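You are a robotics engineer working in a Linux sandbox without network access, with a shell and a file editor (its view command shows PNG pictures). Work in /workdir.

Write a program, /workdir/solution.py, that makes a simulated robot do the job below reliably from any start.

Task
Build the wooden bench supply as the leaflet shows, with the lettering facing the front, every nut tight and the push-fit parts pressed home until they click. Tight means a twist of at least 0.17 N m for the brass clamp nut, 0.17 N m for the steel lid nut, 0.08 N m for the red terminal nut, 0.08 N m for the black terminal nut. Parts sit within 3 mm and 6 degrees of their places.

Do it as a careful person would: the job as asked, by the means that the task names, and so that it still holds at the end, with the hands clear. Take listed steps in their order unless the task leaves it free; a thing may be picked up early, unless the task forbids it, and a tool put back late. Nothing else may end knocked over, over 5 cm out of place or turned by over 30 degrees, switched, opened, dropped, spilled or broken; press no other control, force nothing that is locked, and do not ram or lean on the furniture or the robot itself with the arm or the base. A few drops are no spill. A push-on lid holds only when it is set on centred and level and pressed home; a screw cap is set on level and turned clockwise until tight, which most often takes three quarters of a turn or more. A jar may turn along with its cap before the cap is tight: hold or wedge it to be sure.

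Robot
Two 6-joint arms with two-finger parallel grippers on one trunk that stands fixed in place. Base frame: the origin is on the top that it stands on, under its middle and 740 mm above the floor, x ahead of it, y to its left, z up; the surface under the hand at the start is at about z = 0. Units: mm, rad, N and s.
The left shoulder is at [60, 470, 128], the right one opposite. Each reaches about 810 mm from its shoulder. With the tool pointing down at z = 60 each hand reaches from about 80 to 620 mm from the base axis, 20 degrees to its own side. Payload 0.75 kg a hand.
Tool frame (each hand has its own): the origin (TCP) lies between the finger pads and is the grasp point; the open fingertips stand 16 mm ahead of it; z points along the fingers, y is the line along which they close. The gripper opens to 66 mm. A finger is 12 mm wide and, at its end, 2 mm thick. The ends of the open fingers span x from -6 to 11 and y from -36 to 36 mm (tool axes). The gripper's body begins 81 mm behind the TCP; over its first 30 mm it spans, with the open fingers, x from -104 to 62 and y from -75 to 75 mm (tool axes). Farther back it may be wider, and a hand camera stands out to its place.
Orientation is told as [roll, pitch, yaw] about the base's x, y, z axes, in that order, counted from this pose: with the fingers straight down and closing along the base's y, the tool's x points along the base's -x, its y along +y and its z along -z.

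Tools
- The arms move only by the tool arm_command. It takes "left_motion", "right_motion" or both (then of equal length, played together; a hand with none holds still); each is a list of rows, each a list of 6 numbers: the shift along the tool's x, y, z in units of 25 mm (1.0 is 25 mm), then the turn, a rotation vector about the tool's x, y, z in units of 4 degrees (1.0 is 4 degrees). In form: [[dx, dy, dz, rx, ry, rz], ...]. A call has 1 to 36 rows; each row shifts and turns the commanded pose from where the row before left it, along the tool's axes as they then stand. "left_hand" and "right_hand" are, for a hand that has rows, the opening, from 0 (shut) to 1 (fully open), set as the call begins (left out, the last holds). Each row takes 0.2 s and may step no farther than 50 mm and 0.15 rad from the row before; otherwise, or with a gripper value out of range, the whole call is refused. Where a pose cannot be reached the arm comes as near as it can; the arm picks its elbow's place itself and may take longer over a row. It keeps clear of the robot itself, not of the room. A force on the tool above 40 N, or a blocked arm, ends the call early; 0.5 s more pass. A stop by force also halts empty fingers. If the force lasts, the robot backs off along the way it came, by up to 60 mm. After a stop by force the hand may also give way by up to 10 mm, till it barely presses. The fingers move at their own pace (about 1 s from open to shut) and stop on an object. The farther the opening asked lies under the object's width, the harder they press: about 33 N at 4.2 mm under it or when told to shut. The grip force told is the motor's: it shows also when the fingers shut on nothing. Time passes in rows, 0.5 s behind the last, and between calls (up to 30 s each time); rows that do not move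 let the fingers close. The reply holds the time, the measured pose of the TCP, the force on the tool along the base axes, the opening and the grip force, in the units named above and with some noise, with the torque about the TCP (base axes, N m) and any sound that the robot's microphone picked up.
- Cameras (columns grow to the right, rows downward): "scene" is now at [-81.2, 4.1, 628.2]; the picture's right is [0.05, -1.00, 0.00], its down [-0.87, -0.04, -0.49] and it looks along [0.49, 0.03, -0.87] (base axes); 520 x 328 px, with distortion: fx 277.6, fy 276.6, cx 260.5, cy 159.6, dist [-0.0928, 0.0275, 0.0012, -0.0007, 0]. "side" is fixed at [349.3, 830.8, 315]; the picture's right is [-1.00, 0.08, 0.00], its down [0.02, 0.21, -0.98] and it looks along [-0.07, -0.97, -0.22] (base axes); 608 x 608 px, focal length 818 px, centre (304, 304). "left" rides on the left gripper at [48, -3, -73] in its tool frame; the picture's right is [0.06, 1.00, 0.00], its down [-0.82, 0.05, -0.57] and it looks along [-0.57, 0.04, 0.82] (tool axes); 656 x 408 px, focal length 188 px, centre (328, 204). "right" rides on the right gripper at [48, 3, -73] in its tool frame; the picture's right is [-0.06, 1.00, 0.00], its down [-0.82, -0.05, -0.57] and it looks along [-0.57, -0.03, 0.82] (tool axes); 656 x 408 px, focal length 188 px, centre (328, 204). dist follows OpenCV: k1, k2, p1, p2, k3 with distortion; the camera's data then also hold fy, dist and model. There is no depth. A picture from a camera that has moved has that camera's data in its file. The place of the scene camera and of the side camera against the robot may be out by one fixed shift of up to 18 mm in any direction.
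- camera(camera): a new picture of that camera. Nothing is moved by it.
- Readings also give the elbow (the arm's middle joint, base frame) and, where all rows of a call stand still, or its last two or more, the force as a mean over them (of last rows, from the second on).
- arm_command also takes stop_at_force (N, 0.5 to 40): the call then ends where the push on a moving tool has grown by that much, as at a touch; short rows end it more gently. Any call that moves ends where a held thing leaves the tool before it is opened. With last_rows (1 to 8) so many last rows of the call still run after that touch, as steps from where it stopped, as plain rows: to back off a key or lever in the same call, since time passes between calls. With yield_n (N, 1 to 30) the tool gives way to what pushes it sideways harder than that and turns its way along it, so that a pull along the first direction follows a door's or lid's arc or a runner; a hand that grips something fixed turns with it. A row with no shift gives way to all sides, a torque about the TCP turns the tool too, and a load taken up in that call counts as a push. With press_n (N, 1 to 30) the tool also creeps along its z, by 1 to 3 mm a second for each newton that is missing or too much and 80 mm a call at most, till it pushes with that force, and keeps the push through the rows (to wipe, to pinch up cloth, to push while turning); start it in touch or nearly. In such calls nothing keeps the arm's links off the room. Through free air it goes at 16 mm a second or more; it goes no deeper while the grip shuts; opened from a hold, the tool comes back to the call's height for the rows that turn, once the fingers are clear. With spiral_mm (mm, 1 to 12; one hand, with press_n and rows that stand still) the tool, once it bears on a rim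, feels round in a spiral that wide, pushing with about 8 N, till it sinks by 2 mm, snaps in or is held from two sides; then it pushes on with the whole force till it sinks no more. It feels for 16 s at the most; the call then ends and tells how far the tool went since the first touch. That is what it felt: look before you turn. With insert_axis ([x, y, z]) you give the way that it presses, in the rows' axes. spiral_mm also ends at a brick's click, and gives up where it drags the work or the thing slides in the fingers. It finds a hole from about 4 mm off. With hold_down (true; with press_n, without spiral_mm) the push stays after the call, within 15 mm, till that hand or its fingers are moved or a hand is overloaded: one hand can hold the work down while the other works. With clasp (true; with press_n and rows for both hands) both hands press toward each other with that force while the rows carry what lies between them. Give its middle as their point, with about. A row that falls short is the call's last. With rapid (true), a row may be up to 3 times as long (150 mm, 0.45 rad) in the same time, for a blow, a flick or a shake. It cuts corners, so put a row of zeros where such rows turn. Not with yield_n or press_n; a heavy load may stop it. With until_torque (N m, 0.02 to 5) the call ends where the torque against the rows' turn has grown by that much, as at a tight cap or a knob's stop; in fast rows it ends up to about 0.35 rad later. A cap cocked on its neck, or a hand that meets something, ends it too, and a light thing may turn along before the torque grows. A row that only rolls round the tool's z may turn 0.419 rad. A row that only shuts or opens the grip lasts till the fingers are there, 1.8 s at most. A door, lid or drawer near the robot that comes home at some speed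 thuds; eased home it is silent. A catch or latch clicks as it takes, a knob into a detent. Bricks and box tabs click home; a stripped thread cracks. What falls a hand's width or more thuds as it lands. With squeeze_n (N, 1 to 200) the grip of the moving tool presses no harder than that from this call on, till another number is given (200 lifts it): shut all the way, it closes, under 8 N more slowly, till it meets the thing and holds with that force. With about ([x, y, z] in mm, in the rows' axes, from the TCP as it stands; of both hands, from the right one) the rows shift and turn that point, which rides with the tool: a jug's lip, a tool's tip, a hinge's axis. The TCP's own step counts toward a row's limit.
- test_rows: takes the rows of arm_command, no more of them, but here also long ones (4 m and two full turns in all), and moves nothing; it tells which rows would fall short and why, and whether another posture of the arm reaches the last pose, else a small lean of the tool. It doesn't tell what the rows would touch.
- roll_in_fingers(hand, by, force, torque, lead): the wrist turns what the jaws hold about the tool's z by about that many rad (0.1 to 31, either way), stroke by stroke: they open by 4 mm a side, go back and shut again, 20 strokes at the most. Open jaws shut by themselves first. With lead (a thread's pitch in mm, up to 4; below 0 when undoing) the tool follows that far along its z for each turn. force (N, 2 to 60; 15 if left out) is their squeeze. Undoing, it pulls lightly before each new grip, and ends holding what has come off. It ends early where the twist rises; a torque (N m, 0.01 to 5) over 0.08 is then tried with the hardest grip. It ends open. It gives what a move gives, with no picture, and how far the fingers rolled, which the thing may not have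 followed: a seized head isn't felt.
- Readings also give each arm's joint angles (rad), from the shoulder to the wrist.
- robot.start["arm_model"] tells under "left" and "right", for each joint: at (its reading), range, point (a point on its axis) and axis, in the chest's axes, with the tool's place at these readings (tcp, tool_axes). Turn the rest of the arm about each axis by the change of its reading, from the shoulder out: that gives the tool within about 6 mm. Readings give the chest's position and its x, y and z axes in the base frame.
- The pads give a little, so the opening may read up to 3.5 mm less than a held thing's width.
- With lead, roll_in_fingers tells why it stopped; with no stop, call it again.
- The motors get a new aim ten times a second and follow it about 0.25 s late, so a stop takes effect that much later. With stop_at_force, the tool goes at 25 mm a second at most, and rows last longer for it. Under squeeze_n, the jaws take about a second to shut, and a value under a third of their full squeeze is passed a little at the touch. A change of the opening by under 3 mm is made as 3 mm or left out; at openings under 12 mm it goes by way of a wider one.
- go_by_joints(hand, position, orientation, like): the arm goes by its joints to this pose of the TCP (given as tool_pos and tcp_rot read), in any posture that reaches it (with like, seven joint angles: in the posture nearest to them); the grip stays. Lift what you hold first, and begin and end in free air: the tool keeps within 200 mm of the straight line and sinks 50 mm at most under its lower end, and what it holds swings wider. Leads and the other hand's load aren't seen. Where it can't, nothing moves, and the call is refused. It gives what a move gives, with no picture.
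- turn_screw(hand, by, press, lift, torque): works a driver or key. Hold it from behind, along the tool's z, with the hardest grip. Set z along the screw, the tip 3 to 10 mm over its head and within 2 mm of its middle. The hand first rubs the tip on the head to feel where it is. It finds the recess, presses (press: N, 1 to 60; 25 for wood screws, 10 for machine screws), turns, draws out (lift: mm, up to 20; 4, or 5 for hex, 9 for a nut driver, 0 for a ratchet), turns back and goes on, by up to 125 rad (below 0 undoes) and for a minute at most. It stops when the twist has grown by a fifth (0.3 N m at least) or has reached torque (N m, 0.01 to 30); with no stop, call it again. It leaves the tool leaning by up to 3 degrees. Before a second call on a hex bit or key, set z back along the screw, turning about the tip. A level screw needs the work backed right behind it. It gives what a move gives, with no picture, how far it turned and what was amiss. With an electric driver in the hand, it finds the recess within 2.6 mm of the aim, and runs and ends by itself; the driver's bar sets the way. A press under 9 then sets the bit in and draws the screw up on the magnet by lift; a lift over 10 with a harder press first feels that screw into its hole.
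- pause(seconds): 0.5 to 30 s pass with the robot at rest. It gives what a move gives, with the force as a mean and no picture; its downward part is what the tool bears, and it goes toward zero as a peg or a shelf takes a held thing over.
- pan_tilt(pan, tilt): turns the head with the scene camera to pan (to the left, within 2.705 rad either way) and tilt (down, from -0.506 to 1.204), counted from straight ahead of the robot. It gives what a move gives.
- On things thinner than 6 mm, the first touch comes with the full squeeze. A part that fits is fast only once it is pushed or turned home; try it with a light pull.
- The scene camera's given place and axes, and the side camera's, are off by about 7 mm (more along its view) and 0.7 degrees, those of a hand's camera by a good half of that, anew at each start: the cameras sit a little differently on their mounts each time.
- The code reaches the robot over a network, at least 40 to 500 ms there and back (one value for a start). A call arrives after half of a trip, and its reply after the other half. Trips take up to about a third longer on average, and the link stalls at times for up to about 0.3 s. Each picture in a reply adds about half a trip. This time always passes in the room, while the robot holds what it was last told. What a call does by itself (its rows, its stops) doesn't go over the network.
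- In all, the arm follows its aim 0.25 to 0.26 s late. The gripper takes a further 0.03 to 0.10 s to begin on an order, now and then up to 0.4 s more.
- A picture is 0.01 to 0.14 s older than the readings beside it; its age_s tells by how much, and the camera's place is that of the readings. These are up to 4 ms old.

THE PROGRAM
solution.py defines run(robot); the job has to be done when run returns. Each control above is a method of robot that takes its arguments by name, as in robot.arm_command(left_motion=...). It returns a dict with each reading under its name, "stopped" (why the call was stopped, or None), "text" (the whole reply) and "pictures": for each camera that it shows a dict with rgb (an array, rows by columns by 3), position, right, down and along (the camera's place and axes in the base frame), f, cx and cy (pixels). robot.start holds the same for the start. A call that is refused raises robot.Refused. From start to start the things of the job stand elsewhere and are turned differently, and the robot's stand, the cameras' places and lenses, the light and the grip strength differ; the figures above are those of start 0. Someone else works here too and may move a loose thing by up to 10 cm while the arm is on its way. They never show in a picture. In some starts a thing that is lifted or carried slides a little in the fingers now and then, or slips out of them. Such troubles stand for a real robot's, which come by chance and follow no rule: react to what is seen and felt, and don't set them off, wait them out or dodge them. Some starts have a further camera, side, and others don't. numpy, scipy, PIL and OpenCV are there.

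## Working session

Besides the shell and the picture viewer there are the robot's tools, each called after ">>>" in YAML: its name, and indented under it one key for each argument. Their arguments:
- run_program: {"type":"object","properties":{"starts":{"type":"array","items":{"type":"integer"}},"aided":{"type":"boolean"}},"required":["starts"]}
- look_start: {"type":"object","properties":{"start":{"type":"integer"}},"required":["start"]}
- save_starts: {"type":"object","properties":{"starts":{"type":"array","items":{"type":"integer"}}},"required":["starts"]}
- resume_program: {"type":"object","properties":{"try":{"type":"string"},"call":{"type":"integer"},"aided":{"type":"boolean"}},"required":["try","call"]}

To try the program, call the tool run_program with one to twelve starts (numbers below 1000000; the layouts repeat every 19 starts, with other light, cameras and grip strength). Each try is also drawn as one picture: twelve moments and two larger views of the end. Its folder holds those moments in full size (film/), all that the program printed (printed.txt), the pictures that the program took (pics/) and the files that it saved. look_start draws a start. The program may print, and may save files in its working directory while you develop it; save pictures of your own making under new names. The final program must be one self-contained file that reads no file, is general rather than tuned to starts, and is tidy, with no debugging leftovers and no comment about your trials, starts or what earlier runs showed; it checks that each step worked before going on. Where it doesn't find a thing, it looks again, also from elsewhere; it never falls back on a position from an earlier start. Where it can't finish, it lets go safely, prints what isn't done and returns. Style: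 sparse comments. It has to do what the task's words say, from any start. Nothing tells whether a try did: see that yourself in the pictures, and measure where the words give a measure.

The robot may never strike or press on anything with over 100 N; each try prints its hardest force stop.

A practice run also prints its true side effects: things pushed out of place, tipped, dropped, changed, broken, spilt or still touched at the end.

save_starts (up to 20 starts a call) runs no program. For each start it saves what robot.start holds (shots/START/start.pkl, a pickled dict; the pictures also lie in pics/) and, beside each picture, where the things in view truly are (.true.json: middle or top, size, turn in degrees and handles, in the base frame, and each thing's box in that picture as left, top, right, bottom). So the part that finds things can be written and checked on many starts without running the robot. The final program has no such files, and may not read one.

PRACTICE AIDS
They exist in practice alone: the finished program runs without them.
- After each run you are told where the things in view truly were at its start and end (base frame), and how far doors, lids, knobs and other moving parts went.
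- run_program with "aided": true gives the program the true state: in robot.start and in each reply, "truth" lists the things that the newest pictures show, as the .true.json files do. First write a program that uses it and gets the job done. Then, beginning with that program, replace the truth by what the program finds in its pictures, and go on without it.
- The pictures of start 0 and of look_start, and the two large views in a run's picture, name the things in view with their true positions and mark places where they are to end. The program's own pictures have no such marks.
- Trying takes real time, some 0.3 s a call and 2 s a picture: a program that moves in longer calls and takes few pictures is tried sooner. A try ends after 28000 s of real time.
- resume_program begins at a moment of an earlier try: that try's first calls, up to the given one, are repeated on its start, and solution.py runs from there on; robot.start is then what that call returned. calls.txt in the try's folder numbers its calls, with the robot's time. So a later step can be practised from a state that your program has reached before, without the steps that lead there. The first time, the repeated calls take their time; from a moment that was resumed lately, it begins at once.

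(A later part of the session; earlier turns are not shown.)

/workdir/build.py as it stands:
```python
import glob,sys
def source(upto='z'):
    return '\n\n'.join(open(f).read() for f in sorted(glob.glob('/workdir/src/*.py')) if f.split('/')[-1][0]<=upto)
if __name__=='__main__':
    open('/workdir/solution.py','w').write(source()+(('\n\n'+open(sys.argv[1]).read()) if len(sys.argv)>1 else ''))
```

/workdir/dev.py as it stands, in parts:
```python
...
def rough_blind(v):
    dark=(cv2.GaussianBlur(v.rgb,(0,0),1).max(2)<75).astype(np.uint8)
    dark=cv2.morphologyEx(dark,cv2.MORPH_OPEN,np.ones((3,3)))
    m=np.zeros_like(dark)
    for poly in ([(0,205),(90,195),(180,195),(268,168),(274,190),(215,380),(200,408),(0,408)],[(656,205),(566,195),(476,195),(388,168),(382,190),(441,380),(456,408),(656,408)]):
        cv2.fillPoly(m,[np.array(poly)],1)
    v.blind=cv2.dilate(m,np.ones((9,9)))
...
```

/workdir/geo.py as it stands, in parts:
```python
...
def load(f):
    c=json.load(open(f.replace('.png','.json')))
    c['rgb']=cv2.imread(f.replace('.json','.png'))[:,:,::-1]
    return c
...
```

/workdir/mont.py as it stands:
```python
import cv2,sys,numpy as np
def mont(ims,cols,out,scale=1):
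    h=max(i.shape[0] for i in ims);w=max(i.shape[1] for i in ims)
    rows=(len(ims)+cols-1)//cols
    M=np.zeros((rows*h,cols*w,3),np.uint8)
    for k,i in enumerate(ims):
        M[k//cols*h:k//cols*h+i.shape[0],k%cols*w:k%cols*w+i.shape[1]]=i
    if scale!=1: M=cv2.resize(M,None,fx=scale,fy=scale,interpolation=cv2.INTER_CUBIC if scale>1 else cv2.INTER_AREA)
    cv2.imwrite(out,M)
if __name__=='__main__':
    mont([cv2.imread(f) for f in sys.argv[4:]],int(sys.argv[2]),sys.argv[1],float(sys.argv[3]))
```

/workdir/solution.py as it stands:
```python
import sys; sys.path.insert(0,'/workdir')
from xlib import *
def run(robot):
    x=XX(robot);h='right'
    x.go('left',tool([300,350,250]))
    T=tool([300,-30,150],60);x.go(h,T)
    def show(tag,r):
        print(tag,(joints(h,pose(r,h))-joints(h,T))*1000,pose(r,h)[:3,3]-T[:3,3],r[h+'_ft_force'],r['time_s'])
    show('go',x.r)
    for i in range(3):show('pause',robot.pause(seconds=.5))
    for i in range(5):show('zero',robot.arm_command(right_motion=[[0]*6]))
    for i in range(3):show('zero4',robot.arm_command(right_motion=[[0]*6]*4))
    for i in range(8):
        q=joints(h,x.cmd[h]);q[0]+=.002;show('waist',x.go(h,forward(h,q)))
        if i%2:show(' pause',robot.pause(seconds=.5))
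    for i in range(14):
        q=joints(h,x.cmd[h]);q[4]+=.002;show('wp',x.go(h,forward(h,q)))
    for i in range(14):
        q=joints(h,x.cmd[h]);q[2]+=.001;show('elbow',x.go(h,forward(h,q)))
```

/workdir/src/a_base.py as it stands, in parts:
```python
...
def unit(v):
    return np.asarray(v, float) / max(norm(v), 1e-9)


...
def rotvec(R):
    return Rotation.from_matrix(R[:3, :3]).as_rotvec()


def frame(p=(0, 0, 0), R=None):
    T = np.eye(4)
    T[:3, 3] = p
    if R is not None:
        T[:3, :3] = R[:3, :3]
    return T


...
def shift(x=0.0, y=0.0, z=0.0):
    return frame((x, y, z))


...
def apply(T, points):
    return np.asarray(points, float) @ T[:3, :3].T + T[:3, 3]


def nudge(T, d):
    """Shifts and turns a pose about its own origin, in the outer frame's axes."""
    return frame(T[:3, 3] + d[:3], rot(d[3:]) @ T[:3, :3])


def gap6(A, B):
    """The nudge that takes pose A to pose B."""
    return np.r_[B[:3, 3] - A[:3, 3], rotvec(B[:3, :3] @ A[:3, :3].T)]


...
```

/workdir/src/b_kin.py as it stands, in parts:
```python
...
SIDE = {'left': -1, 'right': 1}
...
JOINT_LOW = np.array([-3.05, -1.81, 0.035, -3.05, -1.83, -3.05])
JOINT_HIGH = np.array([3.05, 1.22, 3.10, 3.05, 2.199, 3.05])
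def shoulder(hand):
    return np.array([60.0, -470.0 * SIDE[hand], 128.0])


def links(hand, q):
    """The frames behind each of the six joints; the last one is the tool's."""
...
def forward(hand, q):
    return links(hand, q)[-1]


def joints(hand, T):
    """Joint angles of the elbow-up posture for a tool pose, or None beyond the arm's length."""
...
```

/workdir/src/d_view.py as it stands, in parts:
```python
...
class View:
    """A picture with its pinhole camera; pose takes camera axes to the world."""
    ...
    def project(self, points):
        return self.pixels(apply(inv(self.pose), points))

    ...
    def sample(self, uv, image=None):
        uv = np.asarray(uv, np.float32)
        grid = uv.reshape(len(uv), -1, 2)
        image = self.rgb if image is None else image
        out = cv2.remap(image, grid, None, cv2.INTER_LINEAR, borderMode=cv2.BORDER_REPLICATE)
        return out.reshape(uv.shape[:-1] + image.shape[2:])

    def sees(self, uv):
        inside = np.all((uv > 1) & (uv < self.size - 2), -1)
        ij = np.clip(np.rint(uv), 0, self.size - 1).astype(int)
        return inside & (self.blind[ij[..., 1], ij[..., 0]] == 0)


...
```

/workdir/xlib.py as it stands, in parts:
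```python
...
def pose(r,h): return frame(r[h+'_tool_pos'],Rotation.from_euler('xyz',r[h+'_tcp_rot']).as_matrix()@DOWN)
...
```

```bash
cd /workdir && cat runs/006_start0/solution.py | head -60; python3 -c "
import pickle
S=pickle.load(open('runs/006_start0/shots.pkl','rb'))
for i,s in enumerate(S): print(i,s['tag'],s['h'],[round(x) for x in s['pic']['position']])
"; ls v | head -50; cat start0/pics/000_scene.true.json 2>/dev/null | head -50; ls shots/0 shots/0/pics
```

```text
import sys; sys.path.insert(0,'/workdir')
from xlib import *
def run(robot):
    x=X(robot)
    T={t['name']:np.array(t['centre']) for t in robot.start['truth']}
    x.go('right',[250,-400,250],ori(0,0,0))
    def around(h,name,c,zmin,yaws,pitch=0,d=30):
        for yw in yaws:
            R=ori(0,pitch,yw)
            p=np.array(c,float)-R@np.array([15,0,d]); p[2]=max(p[2],zmin)
            if reach(h,p,R)>595: continue
            q=x.cmd[h][0].copy()
            if np.linalg.norm((q-p)[:2])>60:
                x.go(h,[q[0],q[1],max(q[2],140)],x.cmd[h][1]); x.go(h,[p[0],p[1],max(p[2],140)],R)
            x.go(h,p,R); x.shot(h,name)
    Y=[0,-60,-120,-170,60]
    around('left','case',[278,-5,40],125,[0,-50,-100,-150,50],d=60)
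    around('left','ring',T['ring transformer'],60,[0,-90],pitch=-10)
    around('left','disc',T['steel clamp disc'],50,[0,-90])
    around('left','sink',T['finned heat sink'],45,Y)
    around('left','cap',T['blue smoothing capacitor'],90,Y)
    around('left','brass',T['brass clamp nut'],95,[0])
    around('left','board',T['green regulator board'],110,[0,-60,-90],pitch=-10)
    x.go('left',[250,400,250],ori(0,0,0))
    Y=[0,60,120,170,-60]
    around('right','lid',T['plywood supply lid'],65,Y,d=50)
    around('right','volt',T['black panel voltmeter'],50,Y)
    around('right','switch',T['red rocker switch'],45,Y)
    around('right','knob',T['white voltage knob']+[20,0,0],45,[0,90])
    around('right','outlet',T['blue charging outlet'],45,[0,60,120])
    around('right','red',[175,-185,8],45,[0,90])
    around('right','case',[278,-5,40],125,[0,50,100,150],d=60)
    x.save()
    h='right'
    x.go(h,[278,-50,140],ori(0,0,0))
    for ax in range(3):
        for sg in(1,-1):
            out=[]
            for i in range(8):
                p=x.cmd[h][0].copy();p[ax]+=sg*1
                r=x.go(h,p,ori(0,0,0)); out.append(np.r_[pose(r,h)[0]-p,np.degrees(r[h+'_tcp_rot']),r[h+'_ft_force']])
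            print(ax,sg);print(np.array(out))
    for i in range(5):
        r=robot.pause(seconds=2);print(pose(r,h)[0]-p,np.degrees(r[h+'_tcp_rot']),r[h+'_ft_force'])
0 case left [246, -7, 204]
1 case left [257, 20, 199]
2 case left [284, 28, 196]
3 case left [308, 13, 190]
4 case left [302, -45, 189]
5 ring left [301, -43, 202]
6 ring left [138, 368, 128]
7 disc left [191, 220, 132]
8 disc left [221, 258, 128]
9 sink left [272, 272, 128]
10 sink left [285, 303, 123]
11 sink left [320, 306, 120]
12 sink left [336, 281, 121]
13 sink left [336, 252, 122]
14 cap left [334, 252, 211]
15 cap left [385, 299, 172]
16 cap left [420, 304, 165]
17 cap left [436, 278, 165]
18 cap left [437, 255, 166]
19 brass left [435, 252, 210]
20 lid right [329, -182, 145]
21 lid right [342, -214, 141]
22 lid right [376, -215, 136]
23 lid right [392, -192, 137]
24 lid right [390, -159, 137]
25 volt right [390, -159, 209]
26 volt right [352, -381, 132]
27 volt right [386, -384, 126]
28 volt right [402, -359, 127]
29 volt right [404, -343, 128]
30 switch right [403, -341, 211]
31 switch right [256, -350, 125]
32 switch right [289, -353, 121]
33 switch right [305, -330, 122]
34 switch right [305, -304, 122]
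35 knob right [302, -300, 214]
36 knob right [172, -397, 123]
37 outlet right [115, -74, 123]
38 outlet right [130, -107, 120]
39 outlet right [164, -106, 123]
40 red right [138, -184, 124]
41 red right [170, -222, 122]
42 case right [233, -1, 205]
43 case right [247, -28, 200]
44 case right [273, -35, 196]
45 case right [298, -20, 191]
a.png
an1.pkl
caseP.pkl
m1.png
m2.png
shots/0:
pics
start.pkl

shots/0/pics:
000_left.json
000_left.png
000_left.true.json
000_right.json
000_right.png
000_right.true.json
000_scene.json
000_scene.png
000_scene.true.json
000_side.json
000_side.png
000_side.true.json
```

```bash
cd /workdir && cat > cal0.py <<'E'
from dev import *
from xlib import pose
CAL={'left':(np.array([13,8,-3,-33,-1,-3.]),np.array([5.5,-1.1,-2.9,-1.2,6.5,1.5])),'right':(np.array([0,-1,5,24,-28,-60.]),np.array([-3.8,.8,.8,-1.2,-3.9,-13]))}
def view_of(s):
    h=s['h'];v=View(s['pic']);T=pose(s['r'],h);M=inv(T)@v.pose;dq,m=CAL[h]
    v.pose=forward(h,joints(h,T)+dq/1000)@nudge(M,np.r_[m[:3],m[3:]/1000]);rough_blind(v);return v
def crop(v,c,half,size=300):
    u=v.project(np.array(c,float));z=apply(inv(v.pose),c)[2];r=half*v.f/z
    M=np.array([[-size/2/r,0,size/2+u[0]*size/2/r],[0,-size/2/r,size/2+u[1]*size/2/r]])
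    return np.clip(cv2.warpAffine(v.rgb,M,(size,size),flags=cv2.INTER_CUBIC),0,255).astype(np.uint8)[...,::-1].copy()
if __name__=='__main__':
    S=pickle.load(open('runs/006_start0/shots.pkl','rb'))
    tr={t['name']:t for t in json.load(open('shots/0/pics/000_scene.true.json'))['things']} if 0 else None
    print(open('shots/0/pics/000_scene.true.json').read()[:1500])
E
python3 cal0.py
```

```text
{"time_s": 0.0, "things": [{"name": "plywood supply case", "centre": [278.0, -5.0, 46.0], "size": [150.0, 170.0, 92.0], "yaw": -94.0, "tilt": 0, "foot_top_z": [0.0, 92.0], "box": [234, 108, 306, 186]}, {"name": "ring transformer", "centre": [138.0, 317.0, 15.0], "size": [57.0, 56.0, 30.0], "yaw": -79.0, "tilt": 0, "foot_top_z": [0.0, 30.0], "box": [118, 183, 146, 209]}, {"name": "steel clamp disc", "centre": [223.0, 221.0, 18.0], "size": [44.0, 42.0, 4.0], "yaw": -90.0, "tilt": 0, "foot_top_z": [16.0, 20.0], "box": [170, 158, 188, 173]}, {"name": "green regulator board", "centre": [450.0, 2.0, 17.0], "size": [104.0, 42.0, 16.0], "yaw": 12.0, "tilt": 12, "foot_top_z": [0.0, 34.0], "box": [261, 86, 282, 115]}, {"name": "cream front panel", "centre": [433.0, 193.0, 36.0], "size": [139.0, 3.0, 60.0], "yaw": -90.0, "tilt": 0, "foot_top_z": [6.0, 66.0], "box": [174, 87, 227, 104]}, {"name": "black back panel", "centre": [478.0, 193.0, 36.0], "size": [139.0, 3.0, 60.0], "yaw": -90.0, "tilt": 0, "foot_top_z": [6.0, 66.0], "box": [177, 75, 229, 93]}, {"name": "plywood supply lid", "centre": [360.0, -185.0, 17.0], "size": [150.0, 170.0, 34.0], "yaw": -91.0, "tilt": 0, "foot_top_z": [0.0, 34.0], "box": [310, 103, 370, 159]}, {"name": "brass clamp nut", "centre": [314.0, 103.0, 8.0], "size": [24.0, 23.0, 16.0], "yaw": -92.0, "tilt": 0, "foot_top_z": [0.0, 16.0], "box": [225, 133, 235,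 143]}, {"name": "blue smoothing capacitor", "centre": [403.0, 278.0, 11.0], "size": [22.0, 21.0, 35.0], 
```

```bash
cd /workdir && cat > t.py <<'E'
from cal0 import *
S=pickle.load(open('runs/006_start0/shots.pkl','rb'))
tr={t['name']:t for t in json.load(open('shots/0/pics/000_scene.true.json'))['things']}
for t in tr.values(): print(t['name'],t['centre'],t['size'],t['yaw'],t['tilt'])
ims=[]
def add(ks,name,half,c=None):
    for k in ks: ims.append(crop(view_of(S[k]),tr[name]['centre'] if c is None else c,half,260))
add([9,10,11,12,13],'finned heat sink',32)
add([14,15,16,17,18],'blue smoothing capacitor',32)
add([26,27,28,29],'black panel voltmeter',35);add([6],'ring transformer',40)
add([31,32,33,34],'red rocker switch',22);add([8],'steel clamp disc',35)
add([37,38,39],'blue charging outlet',22);add([36],'white voltage knob',22);add([40],'',22,(175,-185,8))
mont(ims,5,'v/a.png')
E
python3 t.py
```

```text
plywood supply case [278.0, -5.0, 46.0] [150.0, 170.0, 92.0] -94.0 0
ring transformer [138.0, 317.0, 15.0] [57.0, 56.0, 30.0] -79.0 0
steel clamp disc [223.0, 221.0, 18.0] [44.0, 42.0, 4.0] -90.0 0
green regulator board [450.0, 2.0, 17.0] [104.0, 42.0, 16.0] 12.0 12
cream front panel [433.0, 193.0, 36.0] [139.0, 3.0, 60.0] -90.0 0
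black back panel [478.0, 193.0, 36.0] [139.0, 3.0, 60.0] -90.0 0
plywood supply lid [360.0, -185.0, 17.0] [150.0, 170.0, 34.0] -91.0 0
brass clamp nut [314.0, 103.0, 8.0] [24.0, 23.0, 16.0] -92.0 0
blue smoothing capacitor [403.0, 278.0, 11.0] [22.0, 21.0, 35.0] 75.0 90
finned heat sink [303.0, 274.0, 9.0] [32.0, 18.0, 35.0] -49.0 103
steel lid nut [416.0, -30.0, 8.0] [22.0, 21.0, 15.0] -125.0 0
black panel voltmeter [363.0, -355.0, 12.0] [49.0, 30.0, 23.0] -114.0 0
red rocker switch [273.0, -322.0, 8.0] [16.0, 22.0, 24.0] 151.0 82
blue charging outlet [154.0, -74.0, 8.0] [24.0, 16.0, 21.0] -159.0 79
white voltage knob [150.0, -363.0, 9.0] [22.0, 22.0, 17.0] 122.0 0
```

View /workdir/v/a.png

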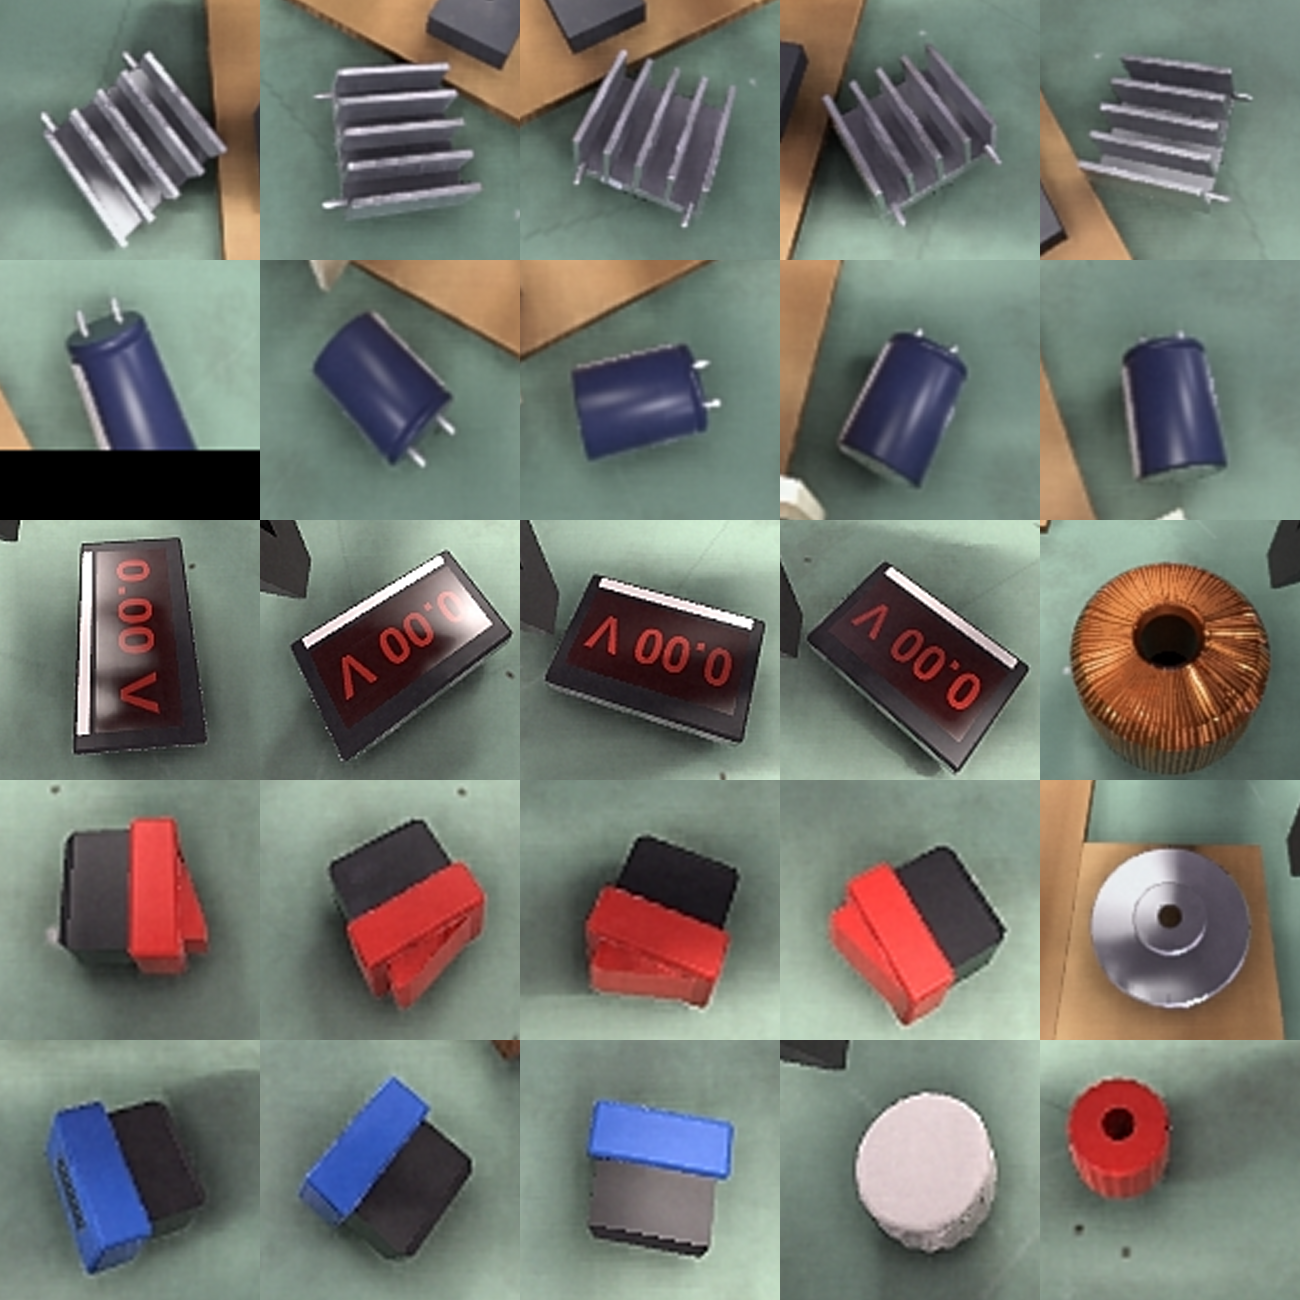

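```bash
cd /workdir && cat > t.py <<'E'
from cal0 import *
S=pickle.load(open('runs/006_start0/shots.pkl','rb'))
ims=[]
for k in (20,21,22,23): ims.append(crop(view_of(S[k]),(360,-185,8),125,640))
mont(ims,2,'v/a.png')
E
python3 t.py; ls runs/00[3-5]_start0/pics | head -40
```

```text
runs/003_start0/pics:
000_left.json
000_left.png
000_right.json
000_right.png
000_scene.json
000_scene.png
000_side.json
000_side.png
003_left.json
003_left.png
005_left.json
005_left.png
008_left.json
008_left.png
010_left.json
010_left.png
012_left.json
012_left.png
014_left.json
014_left.png
017_left.json
017_left.png
021_scene.json
021_scene.png

runs/004_start0/pics:
000_left.json
000_left.png
000_right.json
000_right.png
000_scene.json
000_scene.png
000_side.json
000_side.png
005_right.json
005_right.png
007_right.json
007_right.png
009_right.json
```

View /workdir/v/a.png

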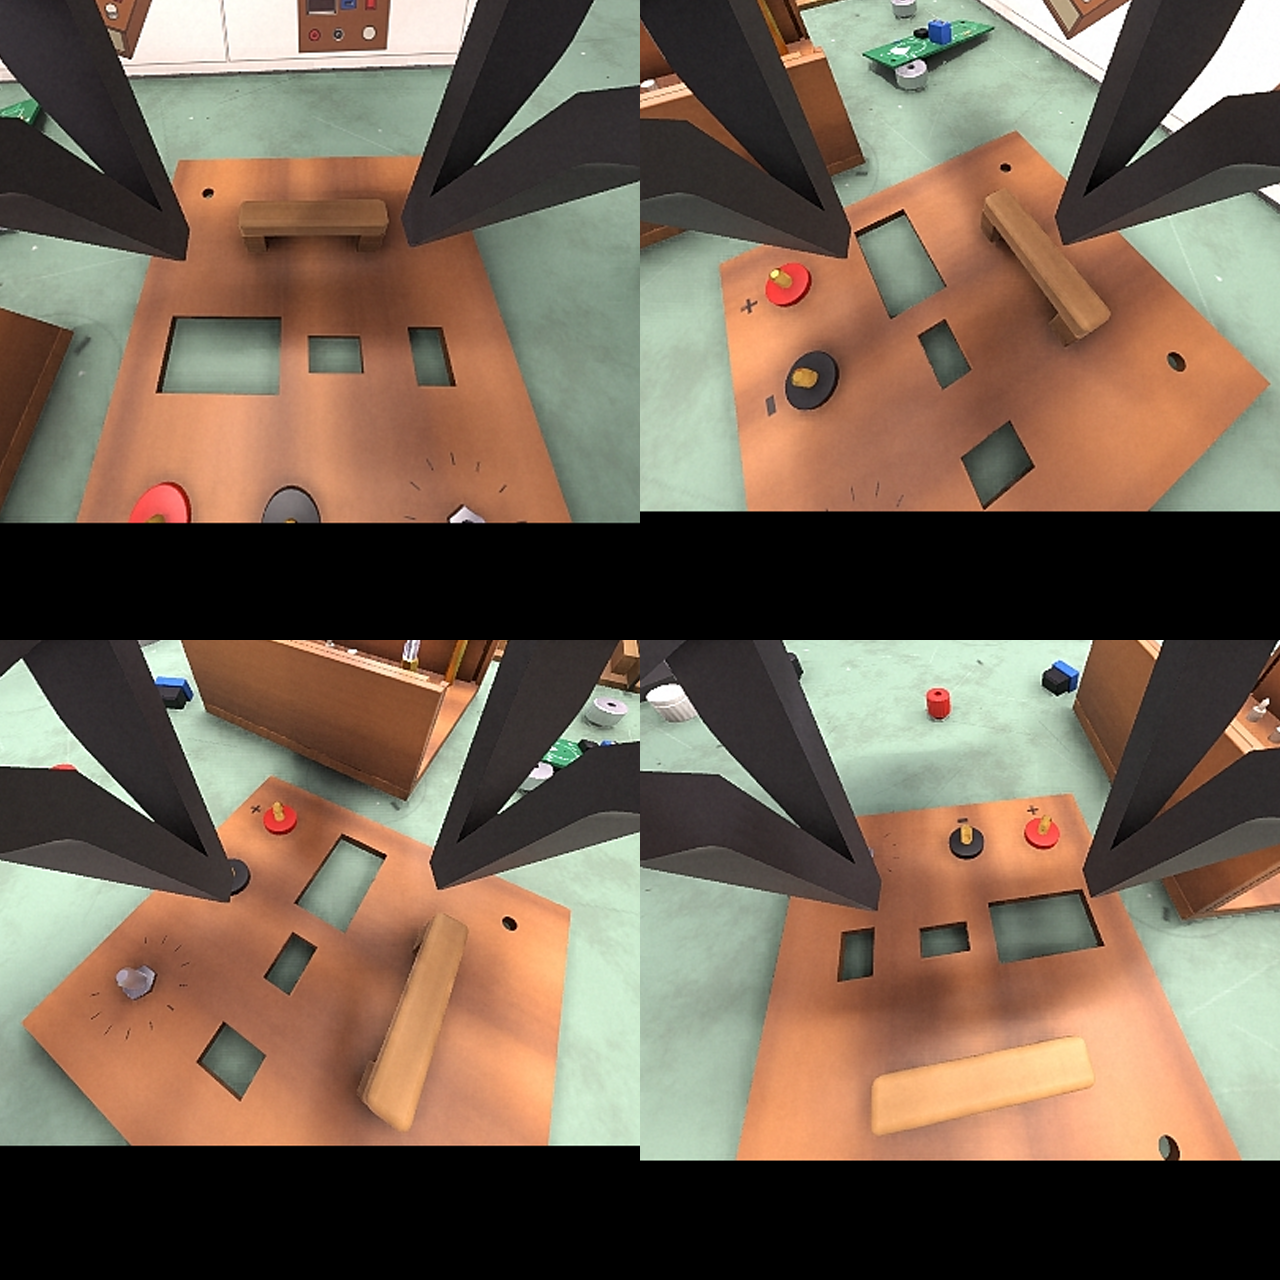

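```bash
cd /workdir && cat > t.py <<'E'
from dev import *
ims=[]
for st in range(19):
    r=pickle.load(open(f'shots/{st}/start.pkl','rb'));o=[]
    tr={t['name']:t for t in json.load(open(f'shots/{st}/pics/000_scene.true.json'))['things']}
    for c in('scene','left','right'):
        v=View(r['pictures'][c]);g=np.mgrid[100:450:5,-350:350:5].reshape(2,-1).T;uv=v.project(np.c_[g,np.zeros(len(g))]);uv=uv[v.sees(uv)];s=v.sample(uv)
        s=s[(s[:,1]>s[:,0]*1.03)&(s[:,1]>s[:,2]*.95)&(s.min(1)>60)];o.append(np.median(s,0).astype(int))
    v=View(r['pictures']['scene']);t=tr['plywood supply lid'];uv=v.project(np.array([t['centre'][0],t['centre'][1],10])+np.c_[np.random.uniform(-50,50,(200,2)),np.zeros(200)])
    print(st,*o,(np.median(v.sample(uv),0)/o[0]*[120,150,130]).astype(int),np.array(r['left_tool_pos']).round(),np.array(r['right_tool_pos']).round())
    ims.append(np.ascontiguousarray(r['pictures']['scene']['rgb'][...,::-1]))
mont(ims,4,'v/a.png',.75)
E
python3 t.py
```

```text
0 [129 156 142] [134 157 142] [142 160 143] [101  70  49] [334. 116. 257.] [ 325. -136.  226.]
1 [ 94 111  98] [ 94 114 102] [109 131 120] [119  86  61] [315. 162. 255.] [338. -95. 224.]
2 [105 135 129] [144 173 163] [120 146 135] [151 107  73] [328. 132. 252.] [ 270. -100.  270.]
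3 [101 124 113] [112 138 127] [138 159 140] [117  84  58] [360. 212. 225.] [ 334. -110.  225.]
4 [131 150 132] [150 163 142] [161 182 161] [116  81  53] [346.  67. 224.] [ 364. -202.  226.]
5 [106 125 106] [129 160 143] [120 142 117] [140  96  65] [287.  20. 224.] [ 383. -354.  263.]
6 [110 146 141] [107 136 128] [143 175 164] [129  91  64] [332. 119. 252.] [ 316. -157.  226.]
7 [105 128 115] [142 171 159] [137 151 131] [127  93  62] [330. 124. 225.] [ 315. -157.  225.]
8 [113 136 122] [117 138 124] [ 94 112 101] [133  93  64] [288.  12. 224.] [ 291. -202.  307.]
9 [120 148 131] [125 150 135] [128 150 137] [117  82  56] [335. 113. 224.] [ 304. -181.  258.]
10 [125 148 135] [141 164 152] [130 154 141] [126  90  60] [326. 134. 225.] [ 318. -152.  225.]
11 [127 144 118] [124 148 130] [129 145 122] [105  74  52] [343.  84. 248.] [ 336. -249.  226.]
12 [114 139 127] [113 136 122] [142 171 158] [123  92  63] [363. 207. 226.] [ 331. -119.  225.]
13 [103 121 103] [103 123 104] [122 145 123] [124  90  62] [331. 122. 225.] [ 329. -126.  225.]
14 [103 115  95] [127 147 126] [126 143 121] [112  78  51] [347.  64. 224.] [ 364. -204.  226.]
15 [ 93 117 100] [ 98 120 101] [ 99 119 100] [127  88  60] [366. 203. 225.] [343. -76. 224.]
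16 [102 123 109] [149 168 149] [136 148 131] [141 104  69] [312. 165. 226.] [ 315. -159.  226.]
17 [101 122 110] [118 150 139] [ 95 120 110] [126  86  60] [362. 209. 225.] [ 329. -125.  225.]
18 [115 138 130] [130 156 146] [158 184 174] [142 101  68] [334. 115. 224.] [ 318. -153.  248.]
```

View /workdir/v/a.png

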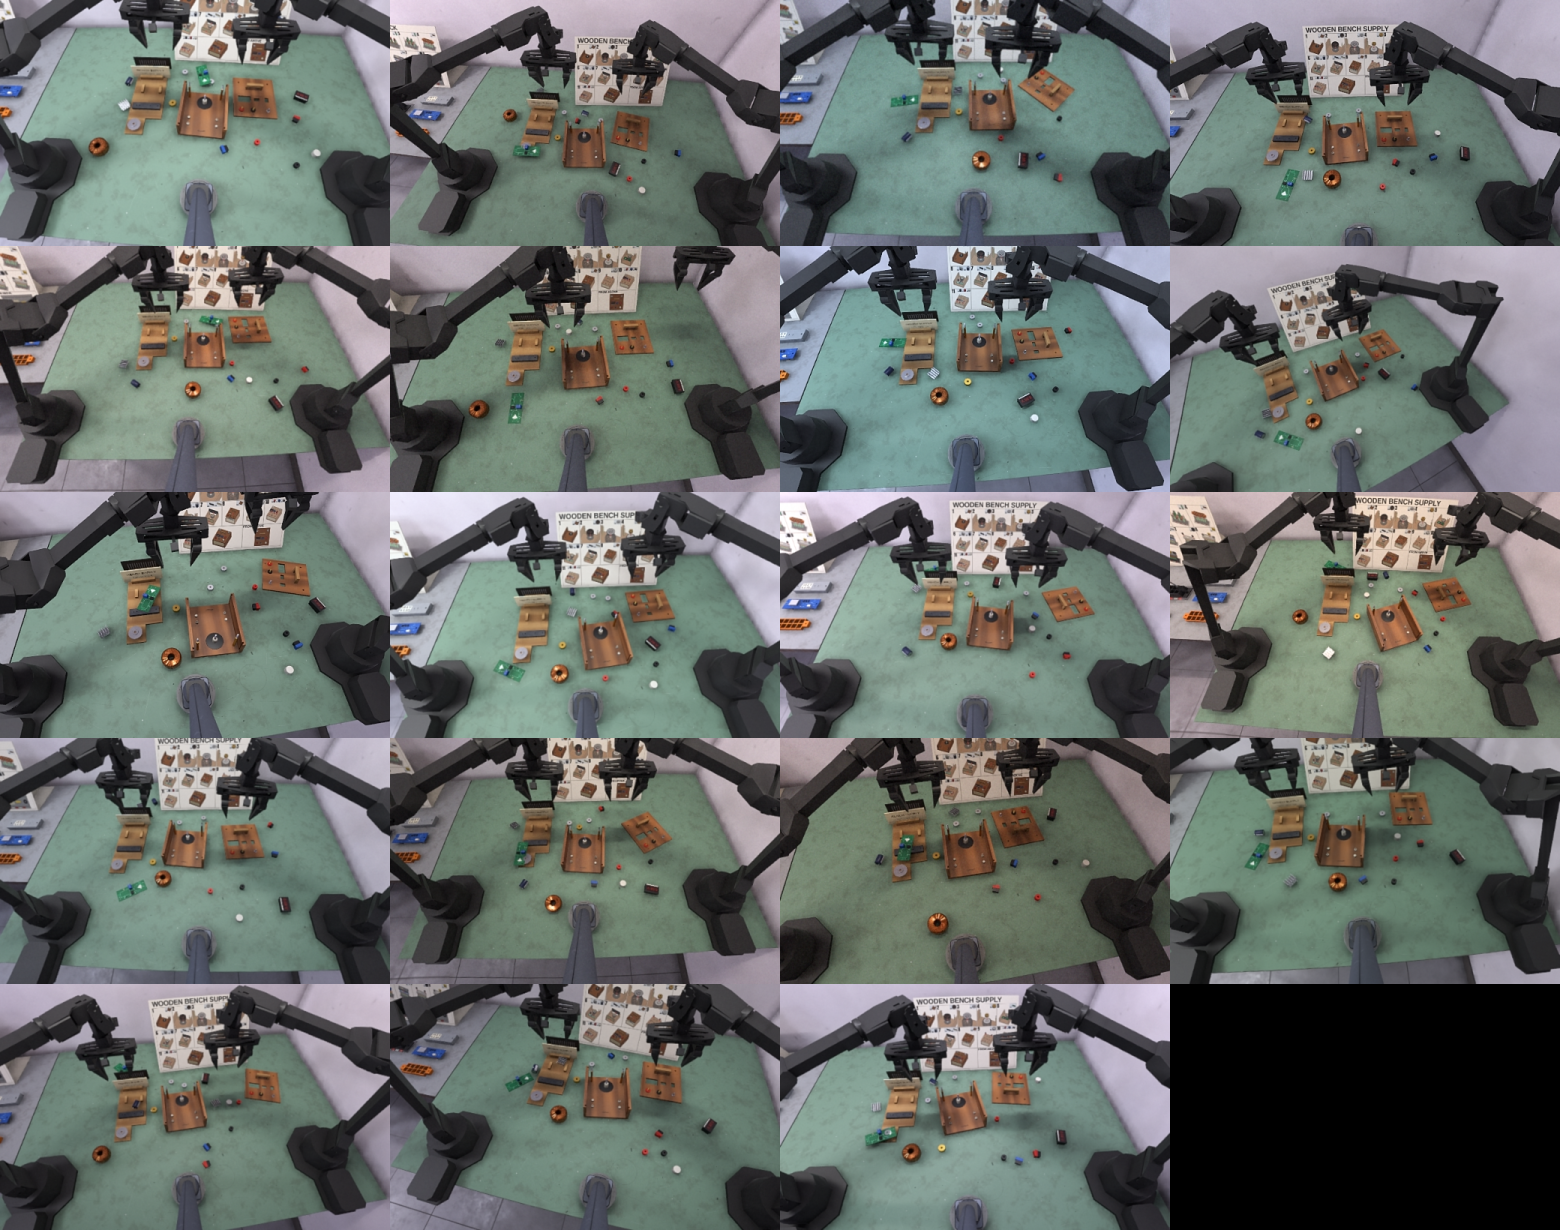

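```bash
cd /workdir && cat > t.py <<'E'
import json,glob,numpy as np
short={'plywood supply case':'case','ring transformer':'ring','steel clamp disc':'disc','green regulator board':'board','cream front panel':'front','black back panel':'back','plywood supply lid':'lid','brass clamp nut':'brass','blue smoothing capacitor':'cap','finned heat sink':'sink','steel lid nut':'nut','black panel voltmeter':'volt','red rocker switch':'switch','blue charging outlet':'outlet','white voltage knob':'knob'}
for st in range(19):
    T={}
    for f in glob.glob(f'shots/{st}/pics/*.true.json'):
        for t in json.load(open(f))['things']: T[(short.get(t['name'],t['name']),tuple(t['centre']))]=t
    o=[]
    for n in ['case','ring','brass','board','sink','cap','back','lid','nut','volt','switch','outlet','knob']:
        for k,t in T.items():
            if k[0]==n:
                x,y,z=t['centre'];d=min(np.hypot(x-60,y-470),np.hypot(x-60,y+470))
                o.append(f"{n}({x:.0f},{y:.0f}"+(f",z{z:.0f},{t['yaw']:.0f}°,t{t['tilt']:.0f}" if n in('board','sink','cap') else f",{t['yaw']:.0f}°" if n=='lid' else '')+')'+('!%d'%d if d>560 else ''))
    print(st,' '.join(o))
E
python3 t.py
```

```text
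0 case(278,-5) ring(138,317) brass(314,103) board(450,2,z17,12°,t12)!609 sink(303,274,z9,-49°,t103) cap(403,278,z11,75°,t90) back(478,193) lid(360,-185,-91°) nut(459,71)!564 nut(416,-30)!565 volt(363,-355) switch(273,-322) outlet(154,-74) knob(150,-363)
1 case(221,48) ring(334,398) brass(248,161) board(173,269,z26,94°,t1) sink(507,304,z9,140°,t103) cap(388,64,z11,-18°,t90) back(444,259) lid(325,-145,-100°) nut(381,157) nut(355,-11) volt(140,-73) switch(342,91) outlet(232,-329) knob(73,-171)
2 case(335,-59) ring(138,-23) brass(321,53) board(379,262,z8,98°,t0) sink(416,58,z9,179°,t103) cap(220,227,z11,53°,t90) back(528,144)!570 lid(439,-286,134°) nut(469,-116) nut(494,-26)!620 volt(138,-154) switch(84,-257) outlet(155,-213) knob(525,-109)!588
3 case(335,50) ring(188,87) brass(297,169) board(177,235,z8,-12°,t0) sink(208,170,z9,-89°,t103) cap(443,207,z15,-26°,t103) back(531,272) lid(399,-144,-91°) nut(463,124) nut(485,0)!633 volt(269,-382) switch(246,-128) outlet(264,-264) knob(362,-305)
4 case(331,-64) ring(151,-17) brass(385,55) board(486,-106,z18,67°,t11)!560 sink(266,250,z9,165°,t103) cap(180,191,z11,143°,t90) back(528,143)!570 lid(440,-276,-179°) nut(480,5)!626 nut(462,-134) volt(93,-309) switch(227,-468) outlet(197,-162) knob(186,-228)
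5 case(266,-36) ring(121,315) brass(345,82) board(125,198,z8,-2°,t0) sink(387,287,z9,76°,t103) cap(483,-25,z11,-45°,t90)!613 back(490,180) lid(396,-236,-91°) nut(458,61)!570 nut(434,-91) volt(160,-356) switch(132,-79) outlet(256,-358) knob(426,15)!583
6 case(355,-65) ring(182,78) brass(229,-16) board(424,268,z11,-97°,t3) sink(273,104,z9,-40°,t103) cap(293,259,z11,-127°,t90) back(523,158) lid(385,-293,-179°) nut(484,-79)!576 nut(531,-51)!630 volt(148,-199) switch(437,-441) outlet(239,-245) knob(89,-215)
7 case(301,-66) ring(153,69) brass(238,64) board(130,174,z8,-130°,t0) sink(259,234,z9,3°,t103) cap(191,267,z11,-45°,t90) back(501,173) lid(396,-333,-88°) nut(384,40) nut(375,-204) volt(227,-265) switch(305,-218) outlet(115,-353) knob(54,-68)
8 case(190,-75) ring(109,58) brass(276,33) board(325,120,z24,155°,t0) sink(218,265,z9,122°,t103) cap(551,118,z11,32°,t90)!604 back(458,142) lid(372,-378,164°) nut(346,-92) nut(427,-155) volt(231,-441) switch(253,-232) outlet(106,-325) knob(33,-273)
9 case(207,-68) ring(103,79) brass(205,73) board(123,252,z8,-113°,t0) sink(349,39,z9,-113°,t103) cap(448,38,z11,92°,t90)!580 back(435,193) lid(372,-276,-177°) nut(420,-47) nut(407,-108) volt(195,-245) switch(331,-127) outlet(258,-336) knob(56,-216)
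10 case(295,-56) ring(230,90) brass(446,18)!594 board(599,181,z8,110°,t0)!611 sink(482,251,z9,-35°,t103) cap(195,233,z11,-38°,t90) back(528,144)!570 lid(411,-384,13°) nut(507,34)!624 nut(454,-214) volt(512,-94)!587 switch(179,-315) outlet(343,-232) knob(284,-210)
11 case(194,-85) ring(214,277) brass(227,51) board(494,175,z8,64°,t0) sink(78,146,z9,-33°,t103) cap(441,-68,z11,109°,t90) back(428,143) lid(360,-334,16°) nut(382,0)!569 nut(363,-127) volt(430,-5)!594 switch(353,-191) outlet(109,-218) knob(330,17)
12 case(355,52) ring(215,128) brass(286,176) board(175,240,z8,118°,t0) sink(593,279,z9,32°,t103)!566 cap(622,215,z11,120°,t90)!617 back(527,282) lid(397,-172,-86°) nut(487,88)!572 nut(514,-16)!642 volt(123,-283) switch(480,-307) outlet(327,-294) knob(81,-128)
13 case(249,-5) ring(48,103) brass(370,12) board(247,243,z25,-1°,t2) sink(389,298,z9,49°,t103) cap(121,219,z11,61°,t90) back(478,193) lid(348,-276,-64°) nut(394,55) nut(406,-30) volt(87,-241) switch(475,-90)!562 outlet(117,-38) knob(114,-142)
14 case(319,-47) ring(92,65) brass(320,57) board(366,157,z24,171°,t0) sink(507,-22,z9,131°,t103)!632 cap(331,247,z11,72°,t90) back(534,155)!569 lid(415,-243,95°) nut(447,-23)!591 nut(496,-111)!564 volt(444,-387) switch(177,-116) outlet(257,-192) knob(220,-431)
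15 case(312,49) ring(168,66) brass(348,161) board(292,350,z8,-21°,t0) sink(184,217,z9,138°,t103) cap(386,356,z11,0°,t90) back(545,261) lid(473,-217,-92°) nut(452,107) nut(442,-104) volt(233,-336) switch(299,-223) outlet(173,-14) knob(332,-146)
16 case(296,-12) ring(148,286) brass(308,103) board(553,250,z8,43°,t0) sink(308,-143,z9,106°,t103) cap(337,175,z17,70°,t90) back(478,194) lid(384,-369,-107°) nut(443,28)!584 nut(415,-27)!567 volt(441,-123) switch(74,-68) outlet(134,-81) knob(306,-198)
17 case(326,30) ring(218,173) brass(376,149) board(329,364,z8,136°,t0) sink(451,230,z15,-5°,t103) cap(398,322,z11,95°,t90) back(528,244) lid(443,-164,-90°) nut(462,109) nut(525,-16)!649 volt(279,-326) switch(219,-162) outlet(529,41)!635 knob(112,-218)
18 case(355,16) ring(195,177) brass(208,81) board(261,292,z25,109°,t0) sink(396,341,z9,-80°,t103) cap(512,130,z11,-38°,t90)!565 back(528,244) lid(469,-188,84°) nut(412,143) nut(531,39)!638 volt(223,-325) switch(171,-228) outlet(150,-164) knob(499,-313)
```

```bash
cd /workdir && cat > t.py <<'E'
from dev import *
from xlib import pose
for st in (0,16):
    S,L,tr=pickle.load(open(f'runs/007_start{st}/shots.pkl','rb'));del S
    for h in('left','right'):
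        A=[l for l in L if l[0]==h];qc=np.array([joints(h,l[1]) for l in A]);qr=np.array([joints(h,l[2]) for l in A])
        d=np.diff(qc,axis=0);lag=(qc-qr)[1:]*1000;qc=qc[1:]
        G=[]
        for q in qc:
            Ls=links(h,q);u=Ls[0][:3,0];r=lambda T,k:(T[:3,3]-Ls[k][:3,3])@u
            G.append([r(Ls[4],1),r(Ls[5],4),r(Ls[4],2),-SIDE[h]*np.cross(Ls[5][:3,3]-Ls[4][:3,3],Z)@Ls[3][:3,2],-np.cross(Ls[5][:3,3]-Ls[4][:3,3],Z)@Ls[4][:3,1]])
        G=np.array(G)/100
        for j,cols in enumerate([[],[0,1],[2,1],[3],[4],[]]):
            m=np.abs(d[:,j])>.04;M=np.c_[np.ones(m.sum()),np.sign(d[m,j]),G[m][:,cols]]
            x=np.linalg.lstsq(M,lag[m,j],rcond=None)[0];print(st,h,j,m.sum(),x,'res %.1f'%(lag[m,j]-M@x).std())
E
python3 t.py
```

```text
0 left 0 25 [-3.45  3.2 ] res 3.5
0 left 1 23 [43.85 16.3  -9.97 -3.42] res 2.5
0 left 2 22 [-42.47   6.85  13.25   8.11] res 6.1
0 left 3 22 [7.12 2.96 2.61] res 2.7
0 left 4 22 [  0.99   1.62 -11.73] res 4.9
0 left 5 24 [-2.44  7.37] res 2.4
0 right 0 19 [-0.87  4.22] res 1.6
0 right 1 22 [ 42.42  13.6  -10.46  -4.84] res 4.2
0 right 2 21 [ 502.74    4.15 -168.    -16.01] res 9.3
0 right 3 22 [3.04 2.34 2.71] res 2.4
0 right 4 20 [ 0.64  0.77 -4.05] res 7.1
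0 right 5 24 [-2.5   7.77] res 2.8
16 left 0 24 [-2.57  3.47] res 1.7
16 left 1 19 [33.17 14.25 -9.4   6.53] res 5.5
16 left 2 21 [ 945.3     7.84 -314.78  -11.65] res 8.5
16 left 3 20 [7.13 3.11 0.43] res 2.9
16 left 4 24 [-3.28 -1.1  -5.5 ] res 6.3
16 left 5 22 [-2.58  7.58] res 3.9
16 right 0 21 [0.09 5.23] res 2.3
16 right 1 20 [35.13 14.05 -9.68  1.42] res 4.1
16 right 2 22 [ 635.77    5.39 -210.11  -37.3 ] res 8.2
16 right 3 22 [3.81 3.63 0.95] res 2.2
16 right 4 20 [-7.82  2.06  6.89] res 6.0
16 right 5 24 [-1.14  5.36] res 3.8
```

```bash
cd /workdir && cat >> src/b_kin.py <<'E'


def slack(hand, T):
    """How far a tool pose is from the arm's limits, in rad; below 0 it is out of reach."""
    q = joints(hand, T)
    if q is None:
        return -1.0
    return min((q - JOINT_LOW).min(), (JOINT_HIGH - q).min(), q[2] - STRETCHED, q[4] - 0.25, 1.7 - abs(q[3]))


def jacobian(hand, q):
    """How each joint shifts and turns the tool."""
    frames = links(hand, q)
    axes = np.array([T[:3, k] for T, k in zip(frames, (2, 1, 1, 2, 1, 2))])
    axes[[0, 3, 5]] *= SIDE[hand]
    return np.c_[np.cross(axes, frames[-1][:3, 3] - np.array([T[:3, 3] for T in frames])), axes].T


def tool(p, yaw=0.0, pitch=0.0, roll=0.0):
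    """A tool pose counted from fingers down, with the camera on the side away from the yaw."""
    return frame(p, rot(Z * yaw * DEG) @ rot(Y * pitch * DEG) @ rot(X * roll * DEG) @ DOWN)


def within_reach(hand, T):
    """Leans the tool outward about its point until the arm can hold it there."""
    out = unit(np.cross(T[:3, 3] - shoulder(hand), Z))
    for degrees in range(0, 60, 2):
        leaned = frame(T[:3, 3], rot(out * degrees * DEG) @ T[:3, :3])
        q = joints(hand, leaned)
        if q is not None and q[2] > STRETCHED and q[4] < JOINT_HIGH[4] - 0.03:
            break
    return leaned
E
sed -i 's/^JOINT_HIGH = .*/&\nSTRETCHED = 0.6/' src/b_kin.py
cat > src/g_arm.py <<'E'
# ---------------------------------------------------------------- driving an arm

FRICTION = np.array([5.0, 12.0, 4.0, 2.0, 1.5, 6.0]) / 1000


class Trouble(Exception):
    """A step did not work out."""


class Link:
    """The robot and its newest readings."""

    def __init__(self, robot):
        self.robot, self.reply = robot, robot.start

    def call(self, control, **arguments):
        try:
            self.reply = getattr(self.robot, control)(**arguments)
        except self.robot.Refused as error:
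            raise Trouble(f'{control} was refused: {error}')
        return self.reply

    def picture(self, camera):
        return self.robot.camera(camera=camera)['pictures'][camera]


class Arm:
    """One arm. Its poses are true ones: the readings plus the calibrated joint offsets."""

    def __init__(self, link, hand):
        self.link, self.hand = link, hand
        self.offsets = np.zeros(6)
        self.aim, self.drag = self.reading(), np.zeros(6)

    def get(self, name):
        return np.array(self.link.reply[f'{self.hand}_{name}'])

    def read_pose(self):
        return frame(self.get('tool_pos'), Rotation.from_euler('xyz', self.get('tcp_rot')).as_matrix() @ DOWN)

    def reading(self):
        q = joints(self.hand, self.read_pose())
        return np.delete(self.get('joint angles'), 2) if q is None else q

    @property
    def q(self):
        return self.reading() + self.offsets

    @property
    def pose(self):
        return forward(self.hand, self.q)

    def play(self, aims, **options):
        """Sends the motors through some joint aims, one row each."""
        for k in range(0, len(aims), 36):
            chain = [self.aim, *aims[k:k + 36]]
            poses = [forward(self.hand, q) for q in chain]
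            steps = [inv(A) @ B for A, B in zip(poses, poses[1:])]
            rows = [[*(D[:3, 3] / 25), *(rotvec(D) / (4 * DEG))] for D in steps]
            reply = self.link.call('arm_command', **{f'{self.hand}_motion': np.array(rows).tolist()}, **options)
            for a, b in zip(chain, chain[1:]):
                self.drag = np.clip(self.drag + (b - a) / FRICTION, -1, 1)
            self.aim = chain[-1]
            if reply['stopped']:
                self.rebase()
                return False
        return True

    def rebase(self):
        self.aim, self.drag = self.reading(), np.zeros(6)
E
cat > e1.py <<'E'
np.set_printoptions(precision=1,suppress=True,linewidth=170)
import pickle
def rows_to(a,q1,step=35):
    A,B=forward(a.hand,a.aim),forward(a.hand,q1)
    n=int(max(1,np.ceil(norm(gap6(A,B)[:3])/step*1.15),np.ceil(norm(gap6(A,B)[3:])/.11),np.ceil(np.abs(q1-a.aim).max()/.1)))
    return [a.aim+(q1-a.aim)*t for t in np.arange(1,n+1)/n]
def run(robot):
    L=Link(robot);rng=np.random.default_rng(1);log=[]
    for h in('left','right'):
        a=Arm(L,h);s=-SIDE[h]
        for k in range(14):
            while 1:
                T=tool((rng.uniform(150,400),s*rng.uniform(60,330),rng.uniform(130,150)),rng.uniform(-90,90),rng.choice([0,0,0,25,-20]))
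                if slack(h,T)>.05:break
            up=joints(h,shift(z=40)@T);q=joints(h,T)
            if up is None: continue
            a.play(rows_to(a,up));a.play(rows_to(a,q,10)+[q])
            log.append((h,k,'in',a.aim.copy(),a.reading(),a.drag.copy(),q,a.get('ft_force')))
            for it in range(4):
                e=q-a.reading()
                if it<2:
                    move=np.abs(e)>np.array([4,4,4,2,2,4])/1000
                else:
                    J=jacobian(h,q);W=np.array([1,1,.2,10,10,100]);g=gap6(a.pose,T)
                    e=np.r_[0,0,0,np.linalg.lstsq(J[:,3:]*W[:,None],g*W,rcond=None)[0]];move=np.abs(e)>np.array([1,1,1,1,1,4])/1000
                aim=a.aim+move*(e+FRICTION*(np.sign(e)-a.drag))
                a.play([aim,aim])
                log.append((h,k,it,a.aim.copy(),a.reading(),a.drag.copy(),q,a.get('ft_force')))
            print(h,k,*[gap6(T,forward(h,l[4]))[:3] for l in log[-5:]],gap6(T,a.pose)[3:]/DEG)
        a.play(rows_to(a,joints(h,tool((200,s*350,220)))))
    pickle.dump(log,open('log.pkl','wb'))
E
python3 build.py e1.py; python3 -c "
from dev import *
q=np.array([.9,.3,1.,.2,1.7,.5])
for h in SIDE: print(np.abs(jacobian(h,q)-np.array([gap6(forward(h,q),forward(h,q+1e-6*e))/1e-6 for e in np.eye(6)]).T).max(), forward(h,joints(h,within_reach(h,tool((520,0,100)))))[:3])"
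```

```text
0.00019331679811784852 [[ -0.95   0.05   0.31 520.  ]
 [ -0.05   0.95  -0.31   0.  ]
 [ -0.31  -0.31  -0.9  100.  ]]
0.00019331679811784852 [[ -0.95  -0.05   0.31 520.  ]
 [  0.05   0.95   0.31  -0.  ]
 [ -0.31   0.31  -0.9  100.  ]]
```

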